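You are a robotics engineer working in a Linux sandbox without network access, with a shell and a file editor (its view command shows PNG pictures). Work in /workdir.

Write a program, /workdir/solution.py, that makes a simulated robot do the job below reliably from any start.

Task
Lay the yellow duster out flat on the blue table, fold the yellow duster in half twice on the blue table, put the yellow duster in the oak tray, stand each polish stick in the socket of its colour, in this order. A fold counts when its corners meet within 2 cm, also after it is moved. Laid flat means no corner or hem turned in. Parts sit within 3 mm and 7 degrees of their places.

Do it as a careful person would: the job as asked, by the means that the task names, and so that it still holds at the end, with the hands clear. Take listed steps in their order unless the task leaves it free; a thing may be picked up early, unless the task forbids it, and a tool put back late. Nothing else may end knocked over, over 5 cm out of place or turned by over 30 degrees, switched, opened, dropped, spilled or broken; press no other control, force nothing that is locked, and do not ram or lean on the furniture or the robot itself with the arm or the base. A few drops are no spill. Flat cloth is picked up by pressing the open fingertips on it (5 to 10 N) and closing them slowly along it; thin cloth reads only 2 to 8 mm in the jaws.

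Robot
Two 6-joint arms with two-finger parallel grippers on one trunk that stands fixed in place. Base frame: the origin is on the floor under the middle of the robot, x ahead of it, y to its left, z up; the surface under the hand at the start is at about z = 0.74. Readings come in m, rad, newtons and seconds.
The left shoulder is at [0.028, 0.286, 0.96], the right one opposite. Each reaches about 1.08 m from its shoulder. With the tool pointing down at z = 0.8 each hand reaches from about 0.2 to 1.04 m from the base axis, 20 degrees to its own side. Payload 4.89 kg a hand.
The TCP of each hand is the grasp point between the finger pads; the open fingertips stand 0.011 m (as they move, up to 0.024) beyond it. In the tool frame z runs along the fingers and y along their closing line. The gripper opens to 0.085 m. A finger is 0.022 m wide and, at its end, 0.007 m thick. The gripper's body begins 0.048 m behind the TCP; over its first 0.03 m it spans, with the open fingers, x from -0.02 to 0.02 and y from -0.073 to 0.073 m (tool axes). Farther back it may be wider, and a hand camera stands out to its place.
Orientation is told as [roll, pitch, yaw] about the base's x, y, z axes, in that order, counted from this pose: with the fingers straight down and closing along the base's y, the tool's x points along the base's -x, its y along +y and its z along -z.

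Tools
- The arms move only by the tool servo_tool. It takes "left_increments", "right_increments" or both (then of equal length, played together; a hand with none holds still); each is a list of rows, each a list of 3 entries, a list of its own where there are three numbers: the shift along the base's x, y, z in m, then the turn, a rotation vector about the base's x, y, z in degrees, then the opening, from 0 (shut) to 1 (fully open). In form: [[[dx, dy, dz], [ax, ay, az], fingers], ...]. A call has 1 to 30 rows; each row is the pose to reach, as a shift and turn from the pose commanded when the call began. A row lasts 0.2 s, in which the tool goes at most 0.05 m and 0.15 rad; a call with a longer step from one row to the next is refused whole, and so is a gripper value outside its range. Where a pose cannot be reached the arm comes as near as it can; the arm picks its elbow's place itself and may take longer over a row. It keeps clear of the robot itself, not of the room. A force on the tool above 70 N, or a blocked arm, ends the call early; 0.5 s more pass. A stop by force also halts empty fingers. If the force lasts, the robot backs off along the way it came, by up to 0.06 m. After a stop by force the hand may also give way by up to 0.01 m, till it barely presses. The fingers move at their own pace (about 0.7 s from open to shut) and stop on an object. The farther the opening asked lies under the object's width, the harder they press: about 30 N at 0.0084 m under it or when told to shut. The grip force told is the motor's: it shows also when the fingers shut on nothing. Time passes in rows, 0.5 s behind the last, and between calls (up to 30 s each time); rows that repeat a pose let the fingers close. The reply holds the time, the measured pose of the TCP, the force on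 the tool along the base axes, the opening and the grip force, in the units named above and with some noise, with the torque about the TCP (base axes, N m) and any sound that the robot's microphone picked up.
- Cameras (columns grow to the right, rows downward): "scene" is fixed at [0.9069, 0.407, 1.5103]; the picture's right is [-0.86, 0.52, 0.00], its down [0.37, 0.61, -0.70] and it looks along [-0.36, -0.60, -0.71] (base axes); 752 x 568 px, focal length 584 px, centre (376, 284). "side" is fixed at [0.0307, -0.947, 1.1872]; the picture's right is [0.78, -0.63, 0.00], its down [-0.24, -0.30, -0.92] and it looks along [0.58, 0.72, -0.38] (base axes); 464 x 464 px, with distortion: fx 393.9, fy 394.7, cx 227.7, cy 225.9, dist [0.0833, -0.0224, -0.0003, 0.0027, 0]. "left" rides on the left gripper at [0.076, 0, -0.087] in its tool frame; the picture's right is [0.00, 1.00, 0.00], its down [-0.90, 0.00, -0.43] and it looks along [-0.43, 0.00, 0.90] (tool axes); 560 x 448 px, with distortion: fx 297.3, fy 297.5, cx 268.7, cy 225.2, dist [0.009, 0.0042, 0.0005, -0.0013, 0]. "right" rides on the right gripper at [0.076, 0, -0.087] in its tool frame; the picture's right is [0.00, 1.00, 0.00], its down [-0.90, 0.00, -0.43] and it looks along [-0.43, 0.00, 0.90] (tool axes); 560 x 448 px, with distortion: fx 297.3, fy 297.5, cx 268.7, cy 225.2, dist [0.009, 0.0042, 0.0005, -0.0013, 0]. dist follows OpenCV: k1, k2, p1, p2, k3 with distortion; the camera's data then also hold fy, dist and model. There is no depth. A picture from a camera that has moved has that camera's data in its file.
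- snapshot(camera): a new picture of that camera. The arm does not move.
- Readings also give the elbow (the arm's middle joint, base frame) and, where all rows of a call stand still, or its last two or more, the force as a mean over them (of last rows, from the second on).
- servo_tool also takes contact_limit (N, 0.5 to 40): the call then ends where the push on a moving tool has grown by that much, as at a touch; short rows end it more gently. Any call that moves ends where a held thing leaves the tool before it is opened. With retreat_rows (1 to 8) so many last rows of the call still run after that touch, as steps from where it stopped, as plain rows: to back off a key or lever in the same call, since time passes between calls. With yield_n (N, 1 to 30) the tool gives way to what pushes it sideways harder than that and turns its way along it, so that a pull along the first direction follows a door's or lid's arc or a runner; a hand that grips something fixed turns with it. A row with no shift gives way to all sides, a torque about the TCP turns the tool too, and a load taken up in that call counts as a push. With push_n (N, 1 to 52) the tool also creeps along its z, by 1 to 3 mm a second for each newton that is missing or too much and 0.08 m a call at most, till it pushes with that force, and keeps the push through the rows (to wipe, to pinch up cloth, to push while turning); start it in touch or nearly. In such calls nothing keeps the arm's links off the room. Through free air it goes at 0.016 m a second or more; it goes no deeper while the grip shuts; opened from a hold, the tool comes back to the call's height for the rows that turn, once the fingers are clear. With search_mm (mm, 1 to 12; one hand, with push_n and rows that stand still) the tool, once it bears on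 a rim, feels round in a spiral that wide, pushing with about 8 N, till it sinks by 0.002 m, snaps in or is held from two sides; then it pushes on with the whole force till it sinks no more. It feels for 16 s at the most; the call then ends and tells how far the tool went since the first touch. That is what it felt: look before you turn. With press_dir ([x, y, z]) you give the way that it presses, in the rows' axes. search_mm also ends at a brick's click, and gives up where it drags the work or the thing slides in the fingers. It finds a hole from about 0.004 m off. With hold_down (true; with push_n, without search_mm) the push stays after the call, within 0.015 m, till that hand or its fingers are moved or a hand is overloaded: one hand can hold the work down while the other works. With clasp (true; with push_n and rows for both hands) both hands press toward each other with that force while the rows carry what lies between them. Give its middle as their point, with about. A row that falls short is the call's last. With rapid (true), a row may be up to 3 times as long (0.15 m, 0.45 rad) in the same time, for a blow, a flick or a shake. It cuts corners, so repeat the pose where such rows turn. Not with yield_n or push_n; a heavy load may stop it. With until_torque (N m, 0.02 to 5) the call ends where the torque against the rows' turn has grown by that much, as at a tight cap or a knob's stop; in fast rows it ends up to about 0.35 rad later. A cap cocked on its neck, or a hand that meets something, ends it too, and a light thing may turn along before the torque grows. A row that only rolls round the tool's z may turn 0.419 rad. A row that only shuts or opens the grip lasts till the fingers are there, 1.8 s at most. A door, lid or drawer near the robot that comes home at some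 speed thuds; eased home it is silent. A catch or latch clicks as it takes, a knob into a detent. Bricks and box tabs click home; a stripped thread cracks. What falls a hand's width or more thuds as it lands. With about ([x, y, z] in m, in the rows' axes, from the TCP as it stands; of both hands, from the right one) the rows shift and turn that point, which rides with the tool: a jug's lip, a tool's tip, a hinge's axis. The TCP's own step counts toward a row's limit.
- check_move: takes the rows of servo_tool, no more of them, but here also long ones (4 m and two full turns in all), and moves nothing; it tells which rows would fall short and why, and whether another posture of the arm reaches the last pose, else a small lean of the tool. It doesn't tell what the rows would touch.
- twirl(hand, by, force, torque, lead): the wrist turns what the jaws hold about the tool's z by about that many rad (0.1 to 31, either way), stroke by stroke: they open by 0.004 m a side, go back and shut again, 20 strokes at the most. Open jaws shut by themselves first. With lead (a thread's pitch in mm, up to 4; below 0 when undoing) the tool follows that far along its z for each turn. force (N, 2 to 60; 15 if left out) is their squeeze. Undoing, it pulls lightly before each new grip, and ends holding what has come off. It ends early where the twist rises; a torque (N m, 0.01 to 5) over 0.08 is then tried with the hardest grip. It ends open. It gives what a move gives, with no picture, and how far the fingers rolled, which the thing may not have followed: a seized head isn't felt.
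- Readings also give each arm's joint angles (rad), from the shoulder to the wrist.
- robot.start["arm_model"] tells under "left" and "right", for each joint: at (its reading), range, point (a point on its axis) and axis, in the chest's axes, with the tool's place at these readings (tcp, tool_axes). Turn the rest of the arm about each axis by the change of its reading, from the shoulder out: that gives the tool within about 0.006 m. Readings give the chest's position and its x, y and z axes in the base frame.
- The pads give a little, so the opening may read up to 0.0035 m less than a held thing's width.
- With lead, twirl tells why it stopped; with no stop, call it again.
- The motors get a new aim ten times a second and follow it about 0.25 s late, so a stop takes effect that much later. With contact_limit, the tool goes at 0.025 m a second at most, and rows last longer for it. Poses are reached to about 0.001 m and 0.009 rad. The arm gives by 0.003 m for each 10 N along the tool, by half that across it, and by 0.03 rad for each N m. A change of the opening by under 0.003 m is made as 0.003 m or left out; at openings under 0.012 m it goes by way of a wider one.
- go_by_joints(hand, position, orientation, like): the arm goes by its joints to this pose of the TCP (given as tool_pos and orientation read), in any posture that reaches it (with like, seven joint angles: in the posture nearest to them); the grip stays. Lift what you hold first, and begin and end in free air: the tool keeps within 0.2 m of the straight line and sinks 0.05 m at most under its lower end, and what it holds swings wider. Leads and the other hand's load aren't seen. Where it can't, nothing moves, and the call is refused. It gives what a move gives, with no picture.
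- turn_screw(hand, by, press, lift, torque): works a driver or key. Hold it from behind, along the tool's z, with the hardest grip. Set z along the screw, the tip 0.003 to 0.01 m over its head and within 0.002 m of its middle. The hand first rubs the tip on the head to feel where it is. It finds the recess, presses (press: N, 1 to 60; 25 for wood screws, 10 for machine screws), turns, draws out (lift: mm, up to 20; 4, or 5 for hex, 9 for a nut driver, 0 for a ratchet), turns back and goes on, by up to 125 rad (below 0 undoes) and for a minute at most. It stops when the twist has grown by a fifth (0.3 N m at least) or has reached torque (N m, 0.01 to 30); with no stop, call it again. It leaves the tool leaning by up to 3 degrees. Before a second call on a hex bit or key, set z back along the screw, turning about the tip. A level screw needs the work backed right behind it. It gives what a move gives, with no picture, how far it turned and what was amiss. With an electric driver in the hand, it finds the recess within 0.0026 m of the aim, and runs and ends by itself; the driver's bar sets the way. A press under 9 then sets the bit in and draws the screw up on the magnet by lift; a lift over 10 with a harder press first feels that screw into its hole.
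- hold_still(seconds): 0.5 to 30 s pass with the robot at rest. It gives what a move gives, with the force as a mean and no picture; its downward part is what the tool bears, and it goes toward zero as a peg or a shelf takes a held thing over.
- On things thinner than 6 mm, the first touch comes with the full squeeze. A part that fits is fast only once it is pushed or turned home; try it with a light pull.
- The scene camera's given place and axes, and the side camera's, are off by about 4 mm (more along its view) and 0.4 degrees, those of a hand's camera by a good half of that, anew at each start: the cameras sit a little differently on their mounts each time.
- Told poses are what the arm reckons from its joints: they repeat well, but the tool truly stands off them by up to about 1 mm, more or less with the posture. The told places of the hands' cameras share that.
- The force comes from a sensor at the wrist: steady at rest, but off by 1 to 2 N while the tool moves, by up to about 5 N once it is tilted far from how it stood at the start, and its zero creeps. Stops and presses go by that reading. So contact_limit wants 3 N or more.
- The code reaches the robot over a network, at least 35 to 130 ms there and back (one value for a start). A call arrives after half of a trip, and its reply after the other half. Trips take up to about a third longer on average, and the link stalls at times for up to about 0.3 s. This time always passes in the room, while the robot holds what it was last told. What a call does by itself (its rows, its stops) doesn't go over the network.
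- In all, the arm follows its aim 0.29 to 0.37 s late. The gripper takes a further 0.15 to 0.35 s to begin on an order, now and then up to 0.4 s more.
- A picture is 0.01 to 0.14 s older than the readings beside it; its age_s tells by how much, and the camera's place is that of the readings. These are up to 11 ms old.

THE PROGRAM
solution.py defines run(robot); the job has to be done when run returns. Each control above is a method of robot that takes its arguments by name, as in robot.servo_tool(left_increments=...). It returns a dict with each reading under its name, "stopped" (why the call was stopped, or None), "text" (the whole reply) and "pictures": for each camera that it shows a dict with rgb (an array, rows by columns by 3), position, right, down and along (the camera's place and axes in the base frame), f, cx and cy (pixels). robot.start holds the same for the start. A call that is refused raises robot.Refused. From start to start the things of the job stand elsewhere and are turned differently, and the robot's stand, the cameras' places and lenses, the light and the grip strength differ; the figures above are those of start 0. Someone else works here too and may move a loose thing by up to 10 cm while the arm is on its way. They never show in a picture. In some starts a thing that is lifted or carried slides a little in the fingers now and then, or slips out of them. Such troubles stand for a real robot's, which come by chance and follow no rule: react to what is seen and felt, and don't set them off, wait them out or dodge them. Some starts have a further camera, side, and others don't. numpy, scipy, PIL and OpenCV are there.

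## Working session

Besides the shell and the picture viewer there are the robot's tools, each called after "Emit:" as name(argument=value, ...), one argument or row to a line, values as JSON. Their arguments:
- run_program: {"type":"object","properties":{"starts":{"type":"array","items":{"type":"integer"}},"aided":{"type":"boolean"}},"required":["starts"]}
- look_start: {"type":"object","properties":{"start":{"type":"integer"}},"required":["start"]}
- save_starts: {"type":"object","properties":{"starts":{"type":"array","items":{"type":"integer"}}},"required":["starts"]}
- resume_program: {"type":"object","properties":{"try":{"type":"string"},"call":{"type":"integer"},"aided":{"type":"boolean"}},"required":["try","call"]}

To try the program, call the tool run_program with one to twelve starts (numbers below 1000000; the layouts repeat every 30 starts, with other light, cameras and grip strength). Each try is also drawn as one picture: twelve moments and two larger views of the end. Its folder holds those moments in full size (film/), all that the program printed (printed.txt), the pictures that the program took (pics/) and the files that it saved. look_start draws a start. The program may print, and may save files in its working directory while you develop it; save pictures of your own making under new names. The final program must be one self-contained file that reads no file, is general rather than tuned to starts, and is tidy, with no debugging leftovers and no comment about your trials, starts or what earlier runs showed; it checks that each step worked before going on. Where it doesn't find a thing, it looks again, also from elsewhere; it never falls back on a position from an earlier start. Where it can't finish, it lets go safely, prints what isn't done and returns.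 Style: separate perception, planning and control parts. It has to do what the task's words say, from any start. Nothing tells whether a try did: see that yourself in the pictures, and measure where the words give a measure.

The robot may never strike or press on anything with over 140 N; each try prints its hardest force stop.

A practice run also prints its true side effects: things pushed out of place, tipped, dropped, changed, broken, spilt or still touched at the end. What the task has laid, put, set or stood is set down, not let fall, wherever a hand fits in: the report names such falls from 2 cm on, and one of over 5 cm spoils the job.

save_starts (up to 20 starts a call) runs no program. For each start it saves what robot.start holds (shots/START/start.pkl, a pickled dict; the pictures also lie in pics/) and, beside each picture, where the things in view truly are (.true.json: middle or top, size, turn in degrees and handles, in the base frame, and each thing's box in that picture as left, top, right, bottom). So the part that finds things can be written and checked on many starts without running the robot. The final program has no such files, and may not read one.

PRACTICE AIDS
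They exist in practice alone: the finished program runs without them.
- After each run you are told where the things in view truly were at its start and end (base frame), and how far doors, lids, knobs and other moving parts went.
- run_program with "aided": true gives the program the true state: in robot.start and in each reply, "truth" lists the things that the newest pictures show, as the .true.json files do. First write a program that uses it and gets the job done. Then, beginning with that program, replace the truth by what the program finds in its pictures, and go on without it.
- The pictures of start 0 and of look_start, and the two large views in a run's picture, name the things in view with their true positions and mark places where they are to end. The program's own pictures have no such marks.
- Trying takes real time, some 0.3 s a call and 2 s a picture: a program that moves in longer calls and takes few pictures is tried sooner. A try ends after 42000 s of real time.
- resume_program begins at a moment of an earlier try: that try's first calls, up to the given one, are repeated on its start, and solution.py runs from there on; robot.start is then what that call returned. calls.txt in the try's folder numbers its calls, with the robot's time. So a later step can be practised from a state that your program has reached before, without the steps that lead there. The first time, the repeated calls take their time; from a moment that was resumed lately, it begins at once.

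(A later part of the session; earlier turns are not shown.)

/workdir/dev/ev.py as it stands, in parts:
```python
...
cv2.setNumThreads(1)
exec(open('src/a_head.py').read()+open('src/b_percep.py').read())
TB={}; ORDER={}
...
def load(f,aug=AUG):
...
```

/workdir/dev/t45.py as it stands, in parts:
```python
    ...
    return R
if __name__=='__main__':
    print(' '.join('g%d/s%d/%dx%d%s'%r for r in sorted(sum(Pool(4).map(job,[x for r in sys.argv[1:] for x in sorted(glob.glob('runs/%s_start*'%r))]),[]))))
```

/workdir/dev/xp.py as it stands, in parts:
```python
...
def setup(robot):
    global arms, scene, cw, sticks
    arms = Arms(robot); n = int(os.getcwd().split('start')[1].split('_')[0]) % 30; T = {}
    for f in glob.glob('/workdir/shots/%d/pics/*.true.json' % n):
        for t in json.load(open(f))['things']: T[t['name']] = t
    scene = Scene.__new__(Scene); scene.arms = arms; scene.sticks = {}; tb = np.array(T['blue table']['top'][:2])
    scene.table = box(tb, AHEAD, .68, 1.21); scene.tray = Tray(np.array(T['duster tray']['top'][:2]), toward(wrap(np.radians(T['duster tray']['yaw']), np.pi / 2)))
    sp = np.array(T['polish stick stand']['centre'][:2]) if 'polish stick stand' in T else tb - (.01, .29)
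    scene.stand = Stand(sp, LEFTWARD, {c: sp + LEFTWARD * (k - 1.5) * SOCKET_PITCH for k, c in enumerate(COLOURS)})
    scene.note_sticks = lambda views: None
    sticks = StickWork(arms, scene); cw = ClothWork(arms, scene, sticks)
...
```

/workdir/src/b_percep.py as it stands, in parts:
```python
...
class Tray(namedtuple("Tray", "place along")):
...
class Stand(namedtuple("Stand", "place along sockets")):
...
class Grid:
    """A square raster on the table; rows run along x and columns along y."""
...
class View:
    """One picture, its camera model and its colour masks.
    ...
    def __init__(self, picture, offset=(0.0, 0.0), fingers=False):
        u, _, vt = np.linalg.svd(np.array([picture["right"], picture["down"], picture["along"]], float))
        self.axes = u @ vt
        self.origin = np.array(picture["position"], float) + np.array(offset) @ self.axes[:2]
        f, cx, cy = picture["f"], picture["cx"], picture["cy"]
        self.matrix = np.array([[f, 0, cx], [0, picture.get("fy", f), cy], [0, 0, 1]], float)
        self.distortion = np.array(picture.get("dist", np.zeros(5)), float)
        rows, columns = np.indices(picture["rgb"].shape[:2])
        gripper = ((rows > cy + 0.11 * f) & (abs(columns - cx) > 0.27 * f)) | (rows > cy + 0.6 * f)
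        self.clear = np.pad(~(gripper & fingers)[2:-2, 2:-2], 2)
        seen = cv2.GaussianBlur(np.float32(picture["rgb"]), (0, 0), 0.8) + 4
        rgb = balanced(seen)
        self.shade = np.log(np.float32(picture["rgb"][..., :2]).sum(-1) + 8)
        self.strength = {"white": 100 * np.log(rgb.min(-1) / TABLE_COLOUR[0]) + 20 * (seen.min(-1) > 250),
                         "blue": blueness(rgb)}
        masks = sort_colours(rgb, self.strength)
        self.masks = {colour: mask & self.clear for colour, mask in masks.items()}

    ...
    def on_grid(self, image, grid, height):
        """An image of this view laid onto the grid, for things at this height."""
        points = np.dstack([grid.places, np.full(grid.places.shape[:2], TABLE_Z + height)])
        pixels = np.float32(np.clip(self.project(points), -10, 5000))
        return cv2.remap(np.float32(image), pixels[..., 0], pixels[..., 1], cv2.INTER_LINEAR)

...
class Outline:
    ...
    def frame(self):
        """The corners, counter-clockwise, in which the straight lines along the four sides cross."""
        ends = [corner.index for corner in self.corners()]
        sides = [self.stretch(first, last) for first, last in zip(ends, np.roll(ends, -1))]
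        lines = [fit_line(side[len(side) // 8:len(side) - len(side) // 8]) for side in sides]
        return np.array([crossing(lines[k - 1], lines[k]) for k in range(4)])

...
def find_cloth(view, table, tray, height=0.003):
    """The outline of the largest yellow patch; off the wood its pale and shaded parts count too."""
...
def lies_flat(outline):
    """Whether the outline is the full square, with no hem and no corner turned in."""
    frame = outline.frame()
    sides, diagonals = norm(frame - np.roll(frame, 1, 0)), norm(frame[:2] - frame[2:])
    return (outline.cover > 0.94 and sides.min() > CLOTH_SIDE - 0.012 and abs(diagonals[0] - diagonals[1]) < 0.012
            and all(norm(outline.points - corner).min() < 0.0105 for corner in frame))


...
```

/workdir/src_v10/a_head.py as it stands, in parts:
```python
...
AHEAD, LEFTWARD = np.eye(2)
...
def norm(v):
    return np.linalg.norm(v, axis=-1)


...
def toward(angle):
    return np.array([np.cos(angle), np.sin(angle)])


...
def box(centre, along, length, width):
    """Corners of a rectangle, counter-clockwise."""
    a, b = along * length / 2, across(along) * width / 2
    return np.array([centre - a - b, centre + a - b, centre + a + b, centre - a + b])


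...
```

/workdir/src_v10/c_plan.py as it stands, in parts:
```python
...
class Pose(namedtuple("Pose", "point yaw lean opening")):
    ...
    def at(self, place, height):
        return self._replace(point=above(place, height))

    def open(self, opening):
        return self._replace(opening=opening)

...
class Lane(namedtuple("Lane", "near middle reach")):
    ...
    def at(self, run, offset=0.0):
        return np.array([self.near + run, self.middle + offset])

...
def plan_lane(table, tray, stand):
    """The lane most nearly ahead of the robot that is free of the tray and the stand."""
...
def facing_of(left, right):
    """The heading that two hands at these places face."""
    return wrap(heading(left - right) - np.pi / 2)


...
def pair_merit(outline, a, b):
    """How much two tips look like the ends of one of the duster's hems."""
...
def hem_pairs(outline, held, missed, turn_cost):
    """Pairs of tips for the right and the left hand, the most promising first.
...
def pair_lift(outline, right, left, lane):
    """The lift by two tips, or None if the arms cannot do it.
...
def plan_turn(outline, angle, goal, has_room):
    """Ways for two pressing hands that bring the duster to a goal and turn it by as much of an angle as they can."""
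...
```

Emit:
run_program(
  starts=[324,325,326,327,328,329,330,331,332,335,339,340],
)

```text
start 324: the program ran to its end; ended at 568 s after 283 calls; force stops 0; side effects: none; picture: runs/088_start324/film.png
truly, at the start (base frame, m): yellow duster middle [0.436, 0.198, 0.759], its own corners [[0.476, 0.247, 0.746], [0.463, 0.109, 0.741], [0.401, 0.219, 0.772], [0.432, 0.293, 0.741]], 31% lying open; blue table top [0.648, -0.105, 0.74], turned -90.0 degrees; duster tray top [0.446, -0.379, 0.745], turned -100.0 degrees; red polish stick middle [0.488, -0.026, 0.77], turned 156.0 degrees; white polish stick middle [0.744, 0.093, 0.77], turned -131.0 degrees; green polish stick middle [0.567, 0.374, 0.77], turned 115.0 degrees; blue polish stick middle [0.763, -0.038, 0.77], turned -125.0 degrees; polish stick stand middle [0.638, -0.395, 0.754], turned -90.0 degrees; oak tray middle [0.446, -0.379, 0.754], turned -100.0 degrees
truly, at the end (base frame, m): yellow duster middle [0.443, -0.383, 0.749], its own corners [[0.395, -0.297, 0.746], [0.398, -0.299, 0.75], [0.392, -0.303, 0.752], [0.389, -0.302, 0.746]], 27% lying open; blue table top [0.648, -0.105, 0.74], turned -90.0 degrees; duster tray top [0.446, -0.379, 0.745], turned -100.0 degrees; red polish stick middle [0.638, -0.323, 0.778], turned 155.0 degrees; white polish stick middle [0.638, -0.372, 0.778], turned -130.0 degrees; green polish stick middle [0.639, -0.419, 0.778], turned 116.0 degrees; blue polish stick middle [0.639, -0.467, 0.778], turned -125.0 degrees; oak tray middle [0.446, -0.379, 0.754], turned -100.0 degrees; polish stick stand middle [0.638, -0.395, 0.754], turned -90.0 degrees
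Done: the duster is folded and in the tray, and the sticks stand in their sockets.

start 325: the program ran to its end; ended at 697 s after 316 calls; force stops 0; side effects: none; picture: runs/088_start325/film.png
truly, at the start (base frame, m): yellow duster middle [0.507, 0.191, 0.759], its own corners [[0.554, 0.25, 0.741], [0.558, 0.11, 0.741], [0.468, 0.203, 0.781], [0.478, 0.275, 0.741]], 33% lying open; blue table top [0.748, -0.105, 0.74], turned -90.0 degrees; duster tray top [0.526, -0.379, 0.745], turned -90.0 degrees; red polish stick middle [0.78, 0.041, 0.77], turned -174.0 degrees; white polish stick middle [0.852, 0.103, 0.77], turned 71.0 degrees; green polish stick middle [0.715, 0.294, 0.77], turned -104.0 degrees; blue polish stick middle [0.771, 0.143, 0.77], turned -19.0 degrees; oak tray middle [0.526, -0.379, 0.754], turned -90.0 degrees; polish stick stand middle [0.738, -0.395, 0.754], turned -90.0 degrees
truly, at the end (base frame, m): yellow duster middle [0.531, -0.378, 0.749], its own corners [[0.464, -0.306, 0.747], [0.463, -0.31, 0.746], [0.464, -0.309, 0.752], [0.467, -0.307, 0.749]], 27% lying open; blue table top [0.748, -0.105, 0.74], turned -90.0 degrees; duster tray top [0.526, -0.379, 0.745], turned -90.0 degrees; red polish stick middle [0.739, -0.323, 0.778], turned -172.0 degrees; white polish stick middle [0.737, -0.371, 0.778], turned 71.0 degrees; green polish stick middle [0.739, -0.419, 0.778], turned -103.0 degrees; blue polish stick middle [0.738, -0.466, 0.778], turned -19.0 degrees; oak tray middle [0.526, -0.379, 0.754], turned -90.0 degrees
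Done: the duster is folded and in the tray, and the sticks stand in their sockets.

start 326: the program ran to its end; ended at 606 s after 294 calls; force stops 0; side effects: none; picture: runs/088_start326/film.png
truly, at the start (base frame, m): yellow duster middle [0.529, 0.141, 0.762], its own corners [[0.578, 0.195, 0.741], [0.581, 0.065, 0.741], [0.497, 0.146, 0.799], [0.495, 0.211, 0.741]], 28% lying open; blue table top [0.748, -0.155, 0.74], turned -90.0 degrees; duster tray top [0.561, -0.339, 0.745], turned -97.0 degrees; red polish stick middle [0.69, -0.042, 0.77], turned -3.0 degrees; white polish stick middle [0.805, 0.134, 0.77], turned 132.0 degrees; green polish stick middle [0.972, -0.088, 0.77], turned 178.0 degrees; blue polish stick middle [0.76, 0.004, 0.77], turned 15.0 degrees; oak tray middle [0.561, -0.339, 0.754], turned -97.0 degrees; polish stick stand middle [0.738, -0.445, 0.754], turned -90.0 degrees
truly, at the end (base frame, m): yellow duster middle [0.562, -0.346, 0.749], its own corners [[0.507, -0.265, 0.747], [0.503, -0.27, 0.746], [0.507, -0.27, 0.75], [0.508, -0.263, 0.748]], 27% lying open; blue table top [0.748, -0.155, 0.74], turned -90.0 degrees; duster tray top [0.561, -0.339, 0.745], turned -97.0 degrees; red polish stick middle [0.738, -0.372, 0.778], turned -4.0 degrees; white polish stick middle [0.736, -0.421, 0.778], turned 124.0 degrees; green polish stick middle [0.735, -0.468, 0.778], turned 170.0 degrees; blue polish stick middle [0.734, -0.516, 0.778], turned 12.0 degrees; oak tray middle [0.561, -0.339, 0.754], turned -97.0 degrees
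Done: the duster is folded and in the tray, and the sticks stand in their sockets.

start 327: the program ran to its end; ended at 617 s after 310 calls; force stops 0; side effects: none; picture: runs/088_start327/film.png
truly, at the start (base frame, m): yellow duster middle [0.535, 0.213, 0.758], its own corners [[0.603, 0.257, 0.745], [0.553, 0.104, 0.741], [0.501, 0.212, 0.791], [0.499, 0.295, 0.741]], 33% lying open; blue table top [0.698, -0.105, 0.74], turned -90.0 degrees; duster tray top [0.525, -0.44, 0.745], turned -83.0 degrees; red polish stick middle [0.718, 0.099, 0.77], turned 61.0 degrees; white polish stick middle [0.795, 0.0, 0.77], turned -163.0 degrees; green polish stick middle [0.818, 0.249, 0.77], turned 142.0 degrees; blue polish stick middle [0.637, 0.27, 0.77], turned -34.0 degrees; polish stick stand middle [0.688, -0.395, 0.754], turned -90.0 degrees; oak tray middle [0.525, -0.44, 0.754], turned -83.0 degrees
truly, at the end (base frame, m): yellow duster middle [0.527, -0.442, 0.749], its own corners [[0.452, -0.377, 0.75], [0.456, -0.375, 0.749], [0.456, -0.375, 0.747], [0.454, -0.38, 0.746]], 26% lying open; blue table top [0.698, -0.105, 0.74], turned -90.0 degrees; duster tray top [0.525, -0.44, 0.745], turned -83.0 degrees; red polish stick middle [0.689, -0.323, 0.778], turned 101.0 degrees; white polish stick middle [0.688, -0.371, 0.778], turned -164.0 degrees; green polish stick middle [0.688, -0.419, 0.778], turned 144.0 degrees; blue polish stick middle [0.688, -0.468, 0.778], turned -37.0 degrees; oak tray middle [0.525, -0.44, 0.754], turned -83.0 degrees
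Done: the duster is folded and in the tray, and the sticks stand in their sockets.

start 328: the program ran to its end; ended at 717 s after 335 calls; force stops 0; side effects: none; picture: runs/088_start328/film.png
truly, at the start (base frame, m): yellow duster middle [0.633, 0.122, 0.758], its own corners [[0.694, 0.174, 0.741], [0.7, 0.04, 0.741], [0.572, 0.111, 0.781], [0.598, 0.17, 0.741]], 34% lying open; blue table top [0.848, -0.155, 0.74], turned -90.0 degrees; duster tray top [0.636, -0.372, 0.745], turned -89.0 degrees; red polish stick middle [0.863, 0.2, 0.77], turned 41.0 degrees; white polish stick middle [0.746, -0.032, 0.77], turned -109.0 degrees; green polish stick middle [0.81, 0.312, 0.77], turned 68.0 degrees; blue polish stick middle [0.97, -0.089, 0.77], turned -96.0 degrees; oak tray middle [0.636, -0.372, 0.754], turned -89.0 degrees; polish stick stand middle [0.838, -0.445, 0.754], turned -90.0 degrees
truly, at the end (base frame, m): yellow duster middle [0.631, -0.372, 0.749], its own corners [[0.564, -0.302, 0.749], [0.567, -0.305, 0.746], [0.561, -0.311, 0.752], [0.558, -0.301, 0.75]], 27% lying open; blue table top [0.848, -0.155, 0.74], turned -90.0 degrees; duster tray top [0.636, -0.372, 0.745], turned -89.0 degrees; red polish stick middle [0.838, -0.373, 0.778], turned 39.0 degrees; white polish stick middle [0.838, -0.42, 0.778], turned -109.0 degrees; green polish stick middle [0.838, -0.47, 0.778], turned 68.0 degrees; blue polish stick middle [0.838, -0.517, 0.778], turned -98.0 degrees; oak tray middle [0.636, -0.372, 0.754], turned -89.0 degrees
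Done: the duster is folded and in the tray, and the sticks stand in their sockets.

start 329: the program ran to its end; ended at 661 s after 313 calls; force stops 0; side effects: none; picture: runs/088_start329/film.png
truly, at the start (base frame, m): yellow duster middle [0.541, 0.213, 0.761], its own corners [[0.607, 0.247, 0.741], [0.56, 0.114, 0.741], [0.497, 0.223, 0.783], [0.532, 0.286, 0.741]], 31% lying open; blue table top [0.698, -0.005, 0.74], turned -90.0 degrees; duster tray top [0.506, -0.329, 0.745], turned -104.0 degrees; red polish stick middle [0.901, 0.128, 0.77], turned 175.0 degrees; white polish stick middle [0.737, 0.235, 0.77], turned 159.0 degrees; green polish stick middle [0.557, 0.377, 0.77], turned -45.0 degrees; blue polish stick middle [0.759, 0.4, 0.77], turned 103.0 degrees; polish stick stand middle [0.688, -0.295, 0.754], turned -90.0 degrees; oak tray middle [0.506, -0.329, 0.754], turned -104.0 degrees
truly, at the end (base frame, m): yellow duster middle [0.507, -0.335, 0.749], its own corners [[0.459, -0.253, 0.758], [0.46, -0.25, 0.75], [0.459, -0.25, 0.748], [0.468, -0.252, 0.746]], 27% lying open; blue table top [0.698, -0.005, 0.74], turned -90.0 degrees; duster tray top [0.506, -0.329, 0.745], turned -104.0 degrees; red polish stick middle [0.688, -0.223, 0.778], turned 174.0 degrees; white polish stick middle [0.688, -0.271, 0.778], turned 159.0 degrees; green polish stick middle [0.689, -0.319, 0.778], turned -45.0 degrees; blue polish stick middle [0.688, -0.366, 0.778], turned 102.0 degrees; oak tray middle [0.506, -0.329, 0.754], turned -104.0 degrees
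Done: the duster is folded and in the tray, and the sticks stand in their sockets.

start 330: the program ran to its end; ended at 798 s after 373 calls; force stops 0; side effects: none; picture: runs/088_start330/film.png
truly, at the start (base frame, m): yellow duster middle [0.487, -0.053, 0.76], its own corners [[0.517, 0.044, 0.742], [0.574, -0.115, 0.741], [0.405, -0.068, 0.77], [0.454, 0.042, 0.741]], 35% lying open; blue table top [0.698, -0.255, 0.74], turned -90.0 degrees; duster tray top [0.517, -0.585, 0.745], turned -97.0 degrees; red polish stick middle [0.795, 0.106, 0.77], turned 141.0 degrees; white polish stick middle [0.885, -0.004, 0.77], turned 74.0 degrees; green polish stick middle [0.699, 0.087, 0.77], turned -125.0 degrees; blue polish stick middle [0.632, 0.178, 0.77], turned -30.0 degrees; polish stick stand middle [0.688, -0.545, 0.754], turned -90.0 degrees; oak tray middle [0.517, -0.585, 0.754], turned -97.0 degrees
truly, at the end (base frame, m): yellow duster middle [0.517, -0.588, 0.749], its own corners [[0.462, -0.506, 0.748], [0.461, -0.512, 0.746], [0.459, -0.514, 0.751], [0.461, -0.505, 0.749]], 27% lying open; blue table top [0.698, -0.255, 0.74], turned -90.0 degrees; duster tray top [0.517, -0.585, 0.745], turned -97.0 degrees; red polish stick middle [0.69, -0.466, 0.778], turned 141.0 degrees; white polish stick middle [0.69, -0.514, 0.778], turned 67.0 degrees; green polish stick middle [0.691, -0.562, 0.778], turned 127.0 degrees; blue polish stick middle [0.691, -0.61, 0.778], turned -31.0 degrees; oak tray middle [0.517, -0.585, 0.754], turned -97.0 degrees; polish stick stand middle [0.69, -0.538, 0.754], turned -90.0 degrees
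Done: the duster is folded and in the tray, and the sticks stand in their sockets.

start 331: the program ran to its end; ended at 594 s after 278 calls; force stops 0; side effects: none; picture: runs/088_start331/film.png
truly, at the start (base frame, m): yellow duster middle [0.486, 0.228, 0.758], its own corners [[0.535, 0.279, 0.741], [0.532, 0.141, 0.741], [0.447, 0.233, 0.782], [0.448, 0.306, 0.741]], 35% lying open; blue table top [0.648, -0.055, 0.74], turned -90.0 degrees; duster tray top [0.465, -0.325, 0.745], turned -95.0 degrees; red polish stick middle [0.619, 0.07, 0.77], turned -119.0 degrees; white polish stick middle [0.634, 0.365, 0.77], turned -109.0 degrees; green polish stick middle [0.709, 0.196, 0.77], turned -141.0 degrees; blue polish stick middle [0.727, 0.38, 0.77], turned 157.0 degrees; oak tray middle [0.465, -0.325, 0.754], turned -95.0 degrees; polish stick stand middle [0.638, -0.345, 0.754], turned -90.0 degrees
truly, at the end (base frame, m): yellow duster middle [0.469, -0.325, 0.749], its own corners [[0.408, -0.248, 0.75], [0.417, -0.242, 0.749], [0.413, -0.242, 0.748], [0.414, -0.248, 0.746]], 27% lying open; blue table top [0.648, -0.055, 0.74], turned -90.0 degrees; duster tray top [0.465, -0.325, 0.745], turned -95.0 degrees; red polish stick middle [0.639, -0.273, 0.778], turned -120.0 degrees; white polish stick middle [0.638, -0.321, 0.778], turned -109.0 degrees; green polish stick middle [0.638, -0.369, 0.778], turned -151.0 degrees; blue polish stick middle [0.639, -0.417, 0.778], turned 157.0 degrees; oak tray middle [0.465, -0.325, 0.754], turned -95.0 degrees; polish stick stand middle [0.638, -0.345, 0.754], turned -90.0 degrees
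Done: the duster is folded and in the tray, and the sticks stand in their sockets.

start 332: the program ran to its end; ended at 2587 s after 932 calls; force stops 0; side effects: none; picture: runs/088_start332/film.png
truly, at the start (base frame, m): yellow duster middle [0.718, 0.658, 0.768], its own corners [[0.714, 0.7, 0.741], [0.79, 0.6, 0.741], [0.66, 0.626, 0.78], [0.701, 0.708, 0.741]], 22% lying open; blue table top [0.848, 0.345, 0.74], turned -90.0 degrees; duster tray top [0.645, 0.072, 0.745], turned -81.0 degrees; red polish stick middle [0.971, 0.662, 0.77], turned -11.0 degrees; white polish stick middle [0.807, 0.353, 0.77], turned 119.0 degrees; green polish stick middle [0.879, 0.485, 0.77], turned -137.0 degrees; blue polish stick middle [0.76, 0.722, 0.77], turned 41.0 degrees; oak tray middle [0.645, 0.072, 0.754], turned -81.0 degrees; polish stick stand middle [0.838, 0.055, 0.754], turned -90.0 degrees
truly, at the end (base frame, m): yellow duster middle [0.741, 0.427, 0.745], its own corners [[0.86, 0.283, 0.741], [0.59, 0.3, 0.741], [0.624, 0.539, 0.741], [0.848, 0.559, 0.741]], 78% lying open; blue table top [0.848, 0.345, 0.74], turned -90.0 degrees; duster tray top [0.645, 0.072, 0.745], turned -81.0 degrees; red polish stick middle [0.879, 0.756, 0.77], turned -11.0 degrees; white polish stick middle [0.72, -0.104, 0.77], turned 120.0 degrees; green polish stick middle [0.58, 0.755, 0.77], turned -137.0 degrees; blue polish stick middle [0.8, 0.833, 0.77], turned 41.0 degrees
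Stopped because the duster could not be laid flat: the duster is not folded and in the tray and the sticks are not all in their sockets.

start 335: the program ran to its end; ended at 1546 s after 642 calls; force stops 0; side effects: none; picture: runs/088_start335/film.png
truly, at the start (base frame, m): yellow duster middle [0.537, 0.13, 0.758], its own corners [[0.579, 0.188, 0.741], [0.606, 0.058, 0.741], [0.482, 0.131, 0.776], [0.515, 0.191, 0.741]], 34% lying open; blue table top [0.748, -0.155, 0.74], turned -90.0 degrees; duster tray top [0.555, -0.433, 0.745], turned -83.0 degrees; red polish stick middle [0.665, -0.054, 0.77], turned -151.0 degrees; white polish stick middle [0.772, 0.211, 0.77], turned 158.0 degrees; green polish stick middle [0.854, 0.129, 0.77], turned -165.0 degrees; blue polish stick middle [0.743, 0.005, 0.77], turned -5.0 degrees; oak tray middle [0.555, -0.433, 0.754], turned -83.0 degrees; polish stick stand middle [0.738, -0.445, 0.754], turned -90.0 degrees
truly, at the end (base frame, m): yellow duster middle [0.555, -0.434, 0.749], its own corners [[0.481, -0.373, 0.751], [0.484, -0.367, 0.75], [0.48, -0.368, 0.748], [0.48, -0.374, 0.746]], 27% lying open; blue table top [0.748, -0.155, 0.74], turned -90.0 degrees; duster tray top [0.555, -0.433, 0.745], turned -83.0 degrees; red polish stick middle [0.738, -0.372, 0.778], turned -151.0 degrees; white polish stick middle [0.738, -0.422, 0.778], turned 157.0 degrees; green polish stick middle [0.739, -0.469, 0.778], turned -169.0 degrees; blue polish stick middle [0.739, -0.517, 0.778], turned -7.0 degrees; oak tray middle [0.555, -0.433, 0.754], turned -83.0 degrees
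Done: the duster is folded and in the tray, and the sticks stand in their sockets.

start 339: the program ran to its end; ended at 2055 s after 824 calls; force stops 0; side effects: none; picture: runs/088_start339/film.png
truly, at the start (base frame, m): yellow duster middle [0.514, 0.476, 0.758], its own corners [[0.536, 0.554, 0.754], [0.572, 0.415, 0.741], [0.406, 0.351, 0.741], [0.458, 0.565, 0.741]], 41% lying open; blue table top [0.698, 0.195, 0.74], turned -90.0 degrees; duster tray top [0.509, -0.141, 0.745], turned -100.0 degrees; red polish stick middle [0.852, 0.6, 0.77], turned 2.0 degrees; white polish stick middle [0.744, 0.233, 0.77], turned -39.0 degrees; green polish stick middle [0.81, 0.359, 0.77], turned -38.0 degrees; blue polish stick middle [0.791, 0.465, 0.77], turned -89.0 degrees; polish stick stand middle [0.688, -0.095, 0.754], turned -90.0 degrees; oak tray middle [0.509, -0.141, 0.754], turned -100.0 degrees
truly, at the end (base frame, m): yellow duster middle [0.503, -0.141, 0.749], its own corners [[0.441, -0.062, 0.753], [0.447, -0.059, 0.748], [0.45, -0.057, 0.747], [0.45, -0.064, 0.746]], 27% lying open; blue table top [0.698, 0.195, 0.74], turned -90.0 degrees; duster tray top [0.509, -0.141, 0.745], turned -100.0 degrees; red polish stick middle [0.688, -0.023, 0.778], turned 3.0 degrees; white polish stick middle [0.689, -0.071, 0.778], turned -38.0 degrees; green polish stick middle [0.688, -0.12, 0.778], turned -37.0 degrees; blue polish stick middle [0.688, -0.167, 0.778], turned -88.0 degrees; lantern plinth middle [0.618, -0.59, 0.808], turned -90.0 degrees
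Done: the duster is folded and in the tray, and the sticks stand in their sockets.

start 340: the program ran to its end; ended at 1334 s after 557 calls; force stops 0; side effects: none; picture: runs/088_start340/film.png
truly, at the start (base frame, m): yellow duster middle [0.633, 0.203, 0.764], its own corners [[0.65, 0.272, 0.741], [0.691, 0.135, 0.741], [0.575, 0.206, 0.778], [0.588, 0.288, 0.744]], 26% lying open; blue table top [0.848, -0.055, 0.74], turned -90.0 degrees; duster tray top [0.652, -0.297, 0.745], turned -81.0 degrees; red polish stick middle [0.805, 0.35, 0.77], turned -160.0 degrees; white polish stick middle [1.008, 0.146, 0.77], turned 67.0 degrees; green polish stick middle [0.831, 0.082, 0.77], turned 168.0 degrees; blue polish stick middle [0.842, 0.143, 0.77], turned -59.0 degrees; oak tray middle [0.652, -0.297, 0.754], turned -81.0 degrees; polish stick stand middle [0.838, -0.345, 0.754], turned -90.0 degrees
truly, at the end (base frame, m): yellow duster middle [0.651, -0.301, 0.749], its own corners [[0.592, -0.379, 0.753], [0.596, -0.382, 0.747], [0.603, -0.386, 0.746], [0.602, -0.378, 0.754]], 27% lying open; blue table top [0.848, -0.055, 0.74], turned -90.0 degrees; duster tray top [0.653, -0.297, 0.745], turned -81.0 degrees; red polish stick middle [0.838, -0.274, 0.778], turned -161.0 degrees; white polish stick middle [0.838, -0.321, 0.778], turned 67.0 degrees; green polish stick middle [0.838, -0.37, 0.778], turned 169.0 degrees; blue polish stick middle [0.838, -0.417, 0.778], turned -58.0 degrees
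Done: the duster is folded and in the tray, and the sticks stand in their sockets.
```

```bash
cd /workdir; ls runs/088_start332/pics | wc -l; ls runs/088_start332/pics | head -4; python3 -c "
import json;print(json.load(open(sorted(__import__('glob').glob('runs/088_start332/pics/*.json'))[10])))"; cat > dev/t46.py <<'EOF'
# contact sheet of the duster in an unlogged run: t46.py RUNDIR
import sys,glob,json,cv2,numpy as np
exec(''.join(l for f in ('a_head','b_percep','c_plan') for l in open('/workdir/src/%s.py'%f)))
d=sys.argv[1]; n=int(d.split('start')[1])%30
T={t['name']:t for f in glob.glob('shots/%d/pics/*.true.json'%n) for t in json.load(open(f))['things']}
table=box(np.array(T['blue table']['top'][:2])+[.006,0],AHEAD,.668,1.21); tr=T['duster tray']; tray=Tray(np.array(tr['top'][:2]),toward(np.radians(tr['yaw'])))
sp=table.mean(0)-(.016,.29); lane=plan_lane(table,tray,Stand(sp,LEFTWARD,{})); print(lane); ims=[]
for f in sorted(glob.glob(d+'/pics/*[t].png'),key=lambda f:int(f.split('/')[-1].split('_')[0])):
    p=json.load(open(f[:-3]+'json')); p['rgb']=cv2.imread(f)[...,::-1].copy()
    if p['position'][2]<1.08: continue
    v=View(p,fingers=True); o=find_cloth(v,table,tray)
    if not o or not o.whole: continue
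    g=Grid(lane.at(.2),.28,.0033); im=np.uint8(v.on_grid(p['rgb'],g,.003))[...,::-1].copy()
    cv2.putText(im,'%s %.2f%s'%(f.split('/')[-1].split('_')[0],o.cover,' F'*bool(o.cover>.9 and lies_flat(o))),(2,12),0,.45,(255,255,255),1); ims.append(im)
ims+=[ims[0]*0]*(-len(ims)%10); cv2.imwrite('v/a.jpg',np.vstack([np.hstack(ims[i:i+10]) for i in range(0,len(ims),10)]))
EOF
python3 dev/t46.py runs/088_start332
```

```text
236
000_left.json
000_left.png
000_right.json
000_right.png
{'position': [0.5613, 0.828, 1.6587], 'right': [-0.9119, -0.4104, 0.0], 'down': [-0.3497, 0.7772, -0.5232], 'along': [0.2147, -0.4771, -0.8522], 'f': 508.9, 'cx': 376.0, 'cy': 284.0, 'age_s': 0.106}
Lane(near=np.float64(0.52), middle=np.float64(0.43000000000000005), reach=0.3099999999999999)
```

View /workdir/v/a.jpg

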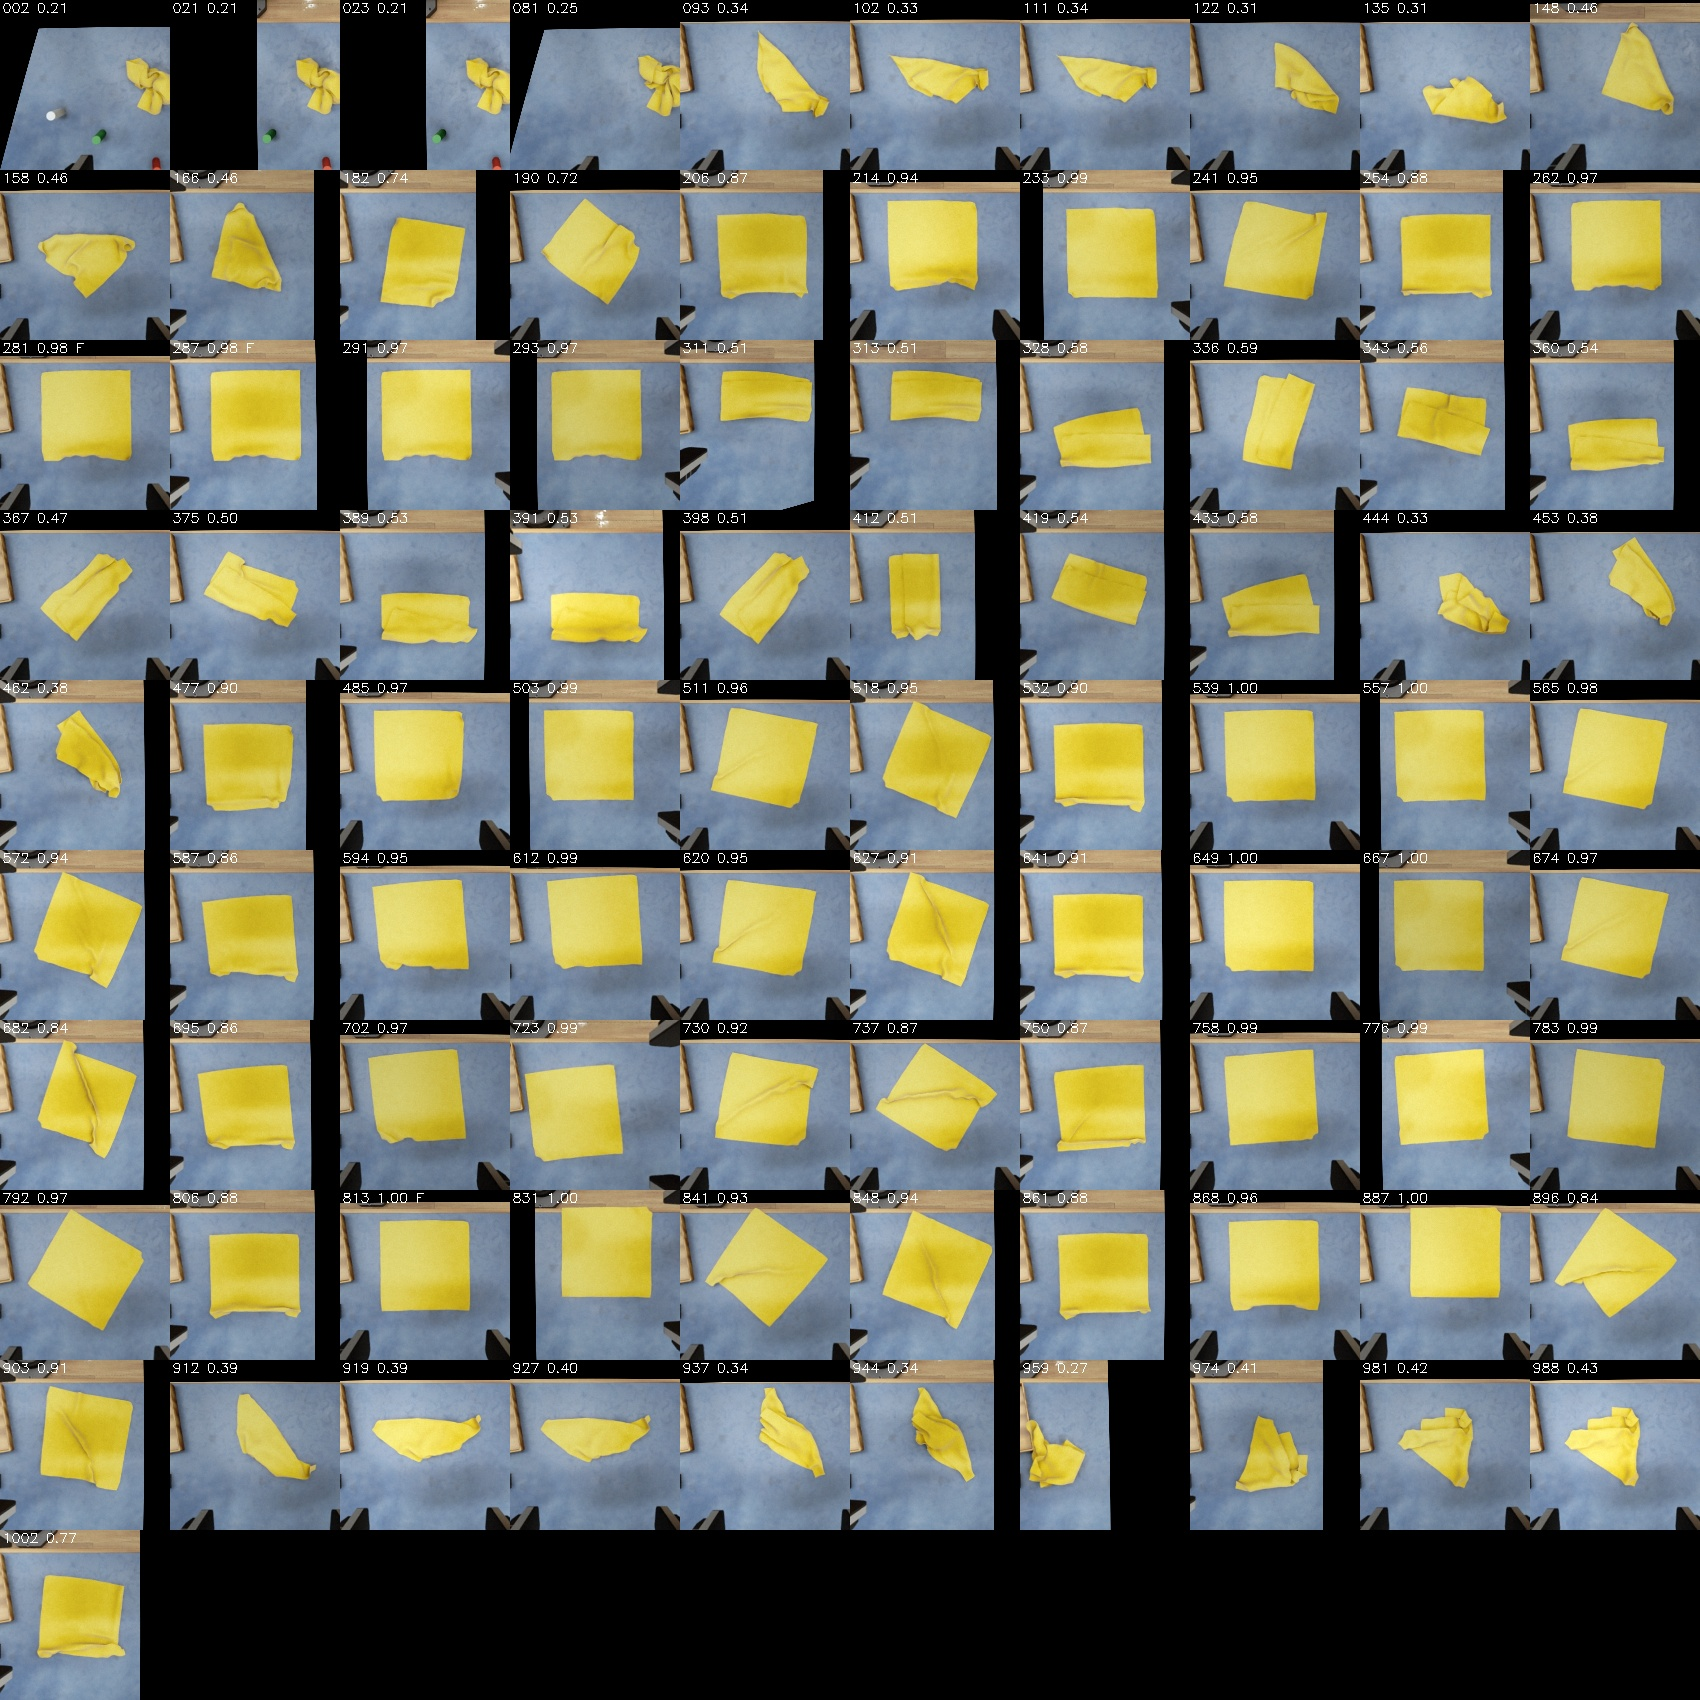

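```bash
cd /workdir && cat > dev/t47.py <<'EOF'
# corner crops in an unlogged run: t47.py RUNDIR PIC:side ...   side: fr fl nr nl
import sys,glob,json,cv2,numpy as np
exec(''.join(l for f in ('a_head','b_percep','c_plan') for l in open('/workdir/src/%s.py'%f)))
d=sys.argv[1]; n=int(d.split('start')[1])%30
T={t['name']:t for f in glob.glob('shots/%d/pics/*.true.json'%n) for t in json.load(open(f))['things']}
table=box(np.array(T['blue table']['top'][:2])+[.006,0],AHEAD,.668,1.21); tr=T['duster tray']; tray=Tray(np.array(tr['top'][:2]),toward(np.radians(tr['yaw']))); ims=[]
for a in sys.argv[2:]:
    k,s=a.split(':'); f=glob.glob(d+'/pics/%03d_*t.png'%int(k))[0]; p=json.load(open(f[:-3]+'json')); p['rgb']=cv2.imread(f)[...,::-1].copy()
    v=View(p,fingers=True); o=find_cloth(v,table,tray); u=np.array([1 if s[0]=='f' else -1,1 if s[1]=='l' else -1.]); c=max(o.frame(),key=u.dot)
    g=Grid(c-u*.025,.05,.0005); im=np.uint8(v.on_grid(p['rgb'],g,.003))[...,::-1].copy()
    cv2.putText(im,'%s %.1f'%(a,norm(o.points-c).min()*1e3),(2,12),0,.45,(0,0,0),1); ims.append(im)
ims+=[ims[0]*0]*(-len(ims)%6); cv2.imwrite('v/a.jpg',np.vstack([np.hstack(ims[i:i+6]) for i in range(0,len(ims),6)]))
EOF
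python3 dev/t47.py runs/088_start332 477:fr 485:fr 503:fr 532:fr 539:fr 557:fr 587:fr 594:fr 612:fr 641:fr 649:fr 667:fr 750:fl 758:fl 776:fl 806:nl 813:nl 831:nl 861:nl 868:nl 887:nl 206:nl 214:nl 233:nl
```

```text
(no output)
```

View /workdir/v/a.jpg

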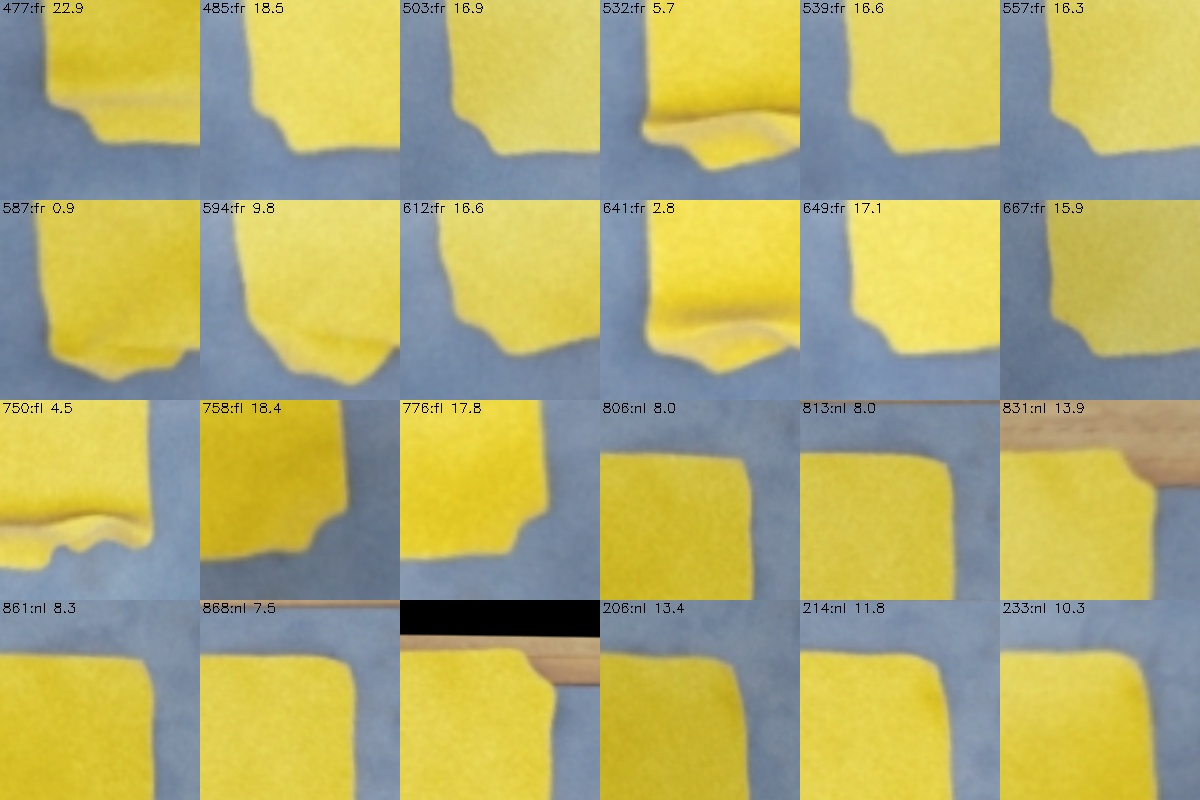

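```bash
cd /workdir && cat > dev/t48.py <<'EOF'
# replay the choice of hems in an unlogged run: t48.py RUNDIR PIC...
import sys,glob,json,cv2,numpy as np
exec(''.join(l for f in ('a_head','b_percep','c_plan') for l in open('/workdir/src/%s.py'%f)))
d=sys.argv[1]; n=int(d.split('start')[1])%30
T={t['name']:t for f in glob.glob('shots/%d/pics/*.true.json'%n) for t in json.load(open(f))['things']}
table=box(np.array(T['blue table']['top'][:2])+[.006,0],AHEAD,.668,1.21); tr=T['duster tray']; tray=Tray(np.array(tr['top'][:2]),toward(np.radians(tr['yaw'])))
lane=plan_lane(table,tray,Stand(table.mean(0)-(.016,.29),LEFTWARD,{})); ims=[]
def outline(k):
    f=glob.glob(d+'/pics/%03d_*t.png'%int(k))[0]; p=json.load(open(f[:-3]+'json')); p['rgb']=cv2.imread(f)[...,::-1].copy(); v=View(p,fingers=True); return p,v,find_cloth(v,table,tray)
if __name__=='__main__':
  for k in sys.argv[2:]:
    p,v,o=outline(k); g=Grid(lane.at(.2),.28,.002); im=np.uint8(v.on_grid(p['rgb'],g,.003))[...,::-1].copy(); u=lambda q:tuple(int(x) for x in ((q-g.start)/g.step)[::-1]); s=[]
    for t in o.tips: cv2.putText(im,'%d'%(t.merit*99),u(t.place),0,.4,(0,0,0),1)
    for r,l in hem_pairs(o,[],[],0)[:7]:
        f=facing_of(l.place,r.place); s.append('%.2f m%.2f%s'%(f,pair_merit(o,r,l),'+' if pair_lift(o,r,l,lane) else ' '))
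    print(k,' | '.join(s)); cv2.putText(im,k,(2,12),0,.45,(255,255,255),1); ims.append(im)
  ims+=[ims[0]*0]*(-len(ims)%6); cv2.imwrite('v/a.jpg',np.vstack([np.hstack(ims[i:i+6]) for i in range(0,len(ims),6)]))
  for a in (.97,-2.17,2.54,-.6):
    w=plan_turn(outline(sys.argv[2])[2],a,lane.home,lambda p:True); print(a,w and round(w['left'][-1].yaw-w['left'][0].yaw,2))
EOF
python3 dev/t48.py runs/088_start332 503 511 518 557 565 572 612 620 627 667 674 682
```

```text
503 3.13 m1.87  | 3.12 m1.87  | 3.13 m1.87  | -1.54 m1.67  | -1.54 m1.67  | -1.54 m1.67  | 1.58 m1.66 
511 2.96 m1.85  | 2.96 m1.85  | 2.97 m1.85  | -1.81 m1.60  | -1.81 m1.56  | -1.81 m1.56  | 1.34 m1.40 
518 1.16 m1.72  | 1.16 m1.68  | 1.15 m1.67  | 2.71 m1.64  | 2.70 m1.63  | 2.70 m1.60  | -0.42 m1.43+
557 -3.14 m1.86  | -3.12 m1.84  | -3.13 m1.84  | 1.60 m1.72  | 1.60 m1.70  | 1.59 m1.67  | -1.54 m1.65 
565 2.98 m1.84  | 2.97 m1.83  | 2.96 m1.80  | -1.77 m1.68  | -1.78 m1.68  | -1.77 m1.68  | 1.38 m1.49 
572 2.73 m1.74  | 2.73 m1.72  | 2.73 m1.72  | 1.16 m1.63  | -1.93 m1.60  | -1.93 m1.60  | -1.93 m1.60 
612 -3.08 m1.96  | -3.06 m1.91  | -3.08 m1.83  | 1.64 m1.79  | 1.65 m1.77  | 1.63 m1.76  | -1.47 m1.60 
620 3.02 m2.00  | 3.02 m1.94  | 3.01 m1.92  | 1.39 m1.56  | 1.40 m1.54  | 1.38 m1.53  | -1.76 m1.44 
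627 1.25 m1.62  | 1.25 m1.62  | 1.24 m1.61  | 2.75 m1.53  | 2.75 m1.51  | -0.36 m1.24+ | -1.88 m1.10 
667 3.13 m1.85  | -3.14 m1.82  | 3.12 m1.73  | 1.57 m1.65  | -1.56 m1.64  | -1.56 m1.64  | 1.57 m1.63 
674 2.95 m1.92  | 2.96 m1.92  | 2.95 m1.90  | -1.82 m1.70  | -1.82 m1.70  | -1.82 m1.70  | 1.34 m1.41 
682 1.21 m1.49  | 1.20 m1.47  | -1.90 m1.17  | -1.89 m1.15  | -1.90 m1.15  | 2.68 m1.08  | -1.82 m0.89 
0.97 0.97
-2.17 -2.0
2.54 1.4
-0.6 -0.6
```

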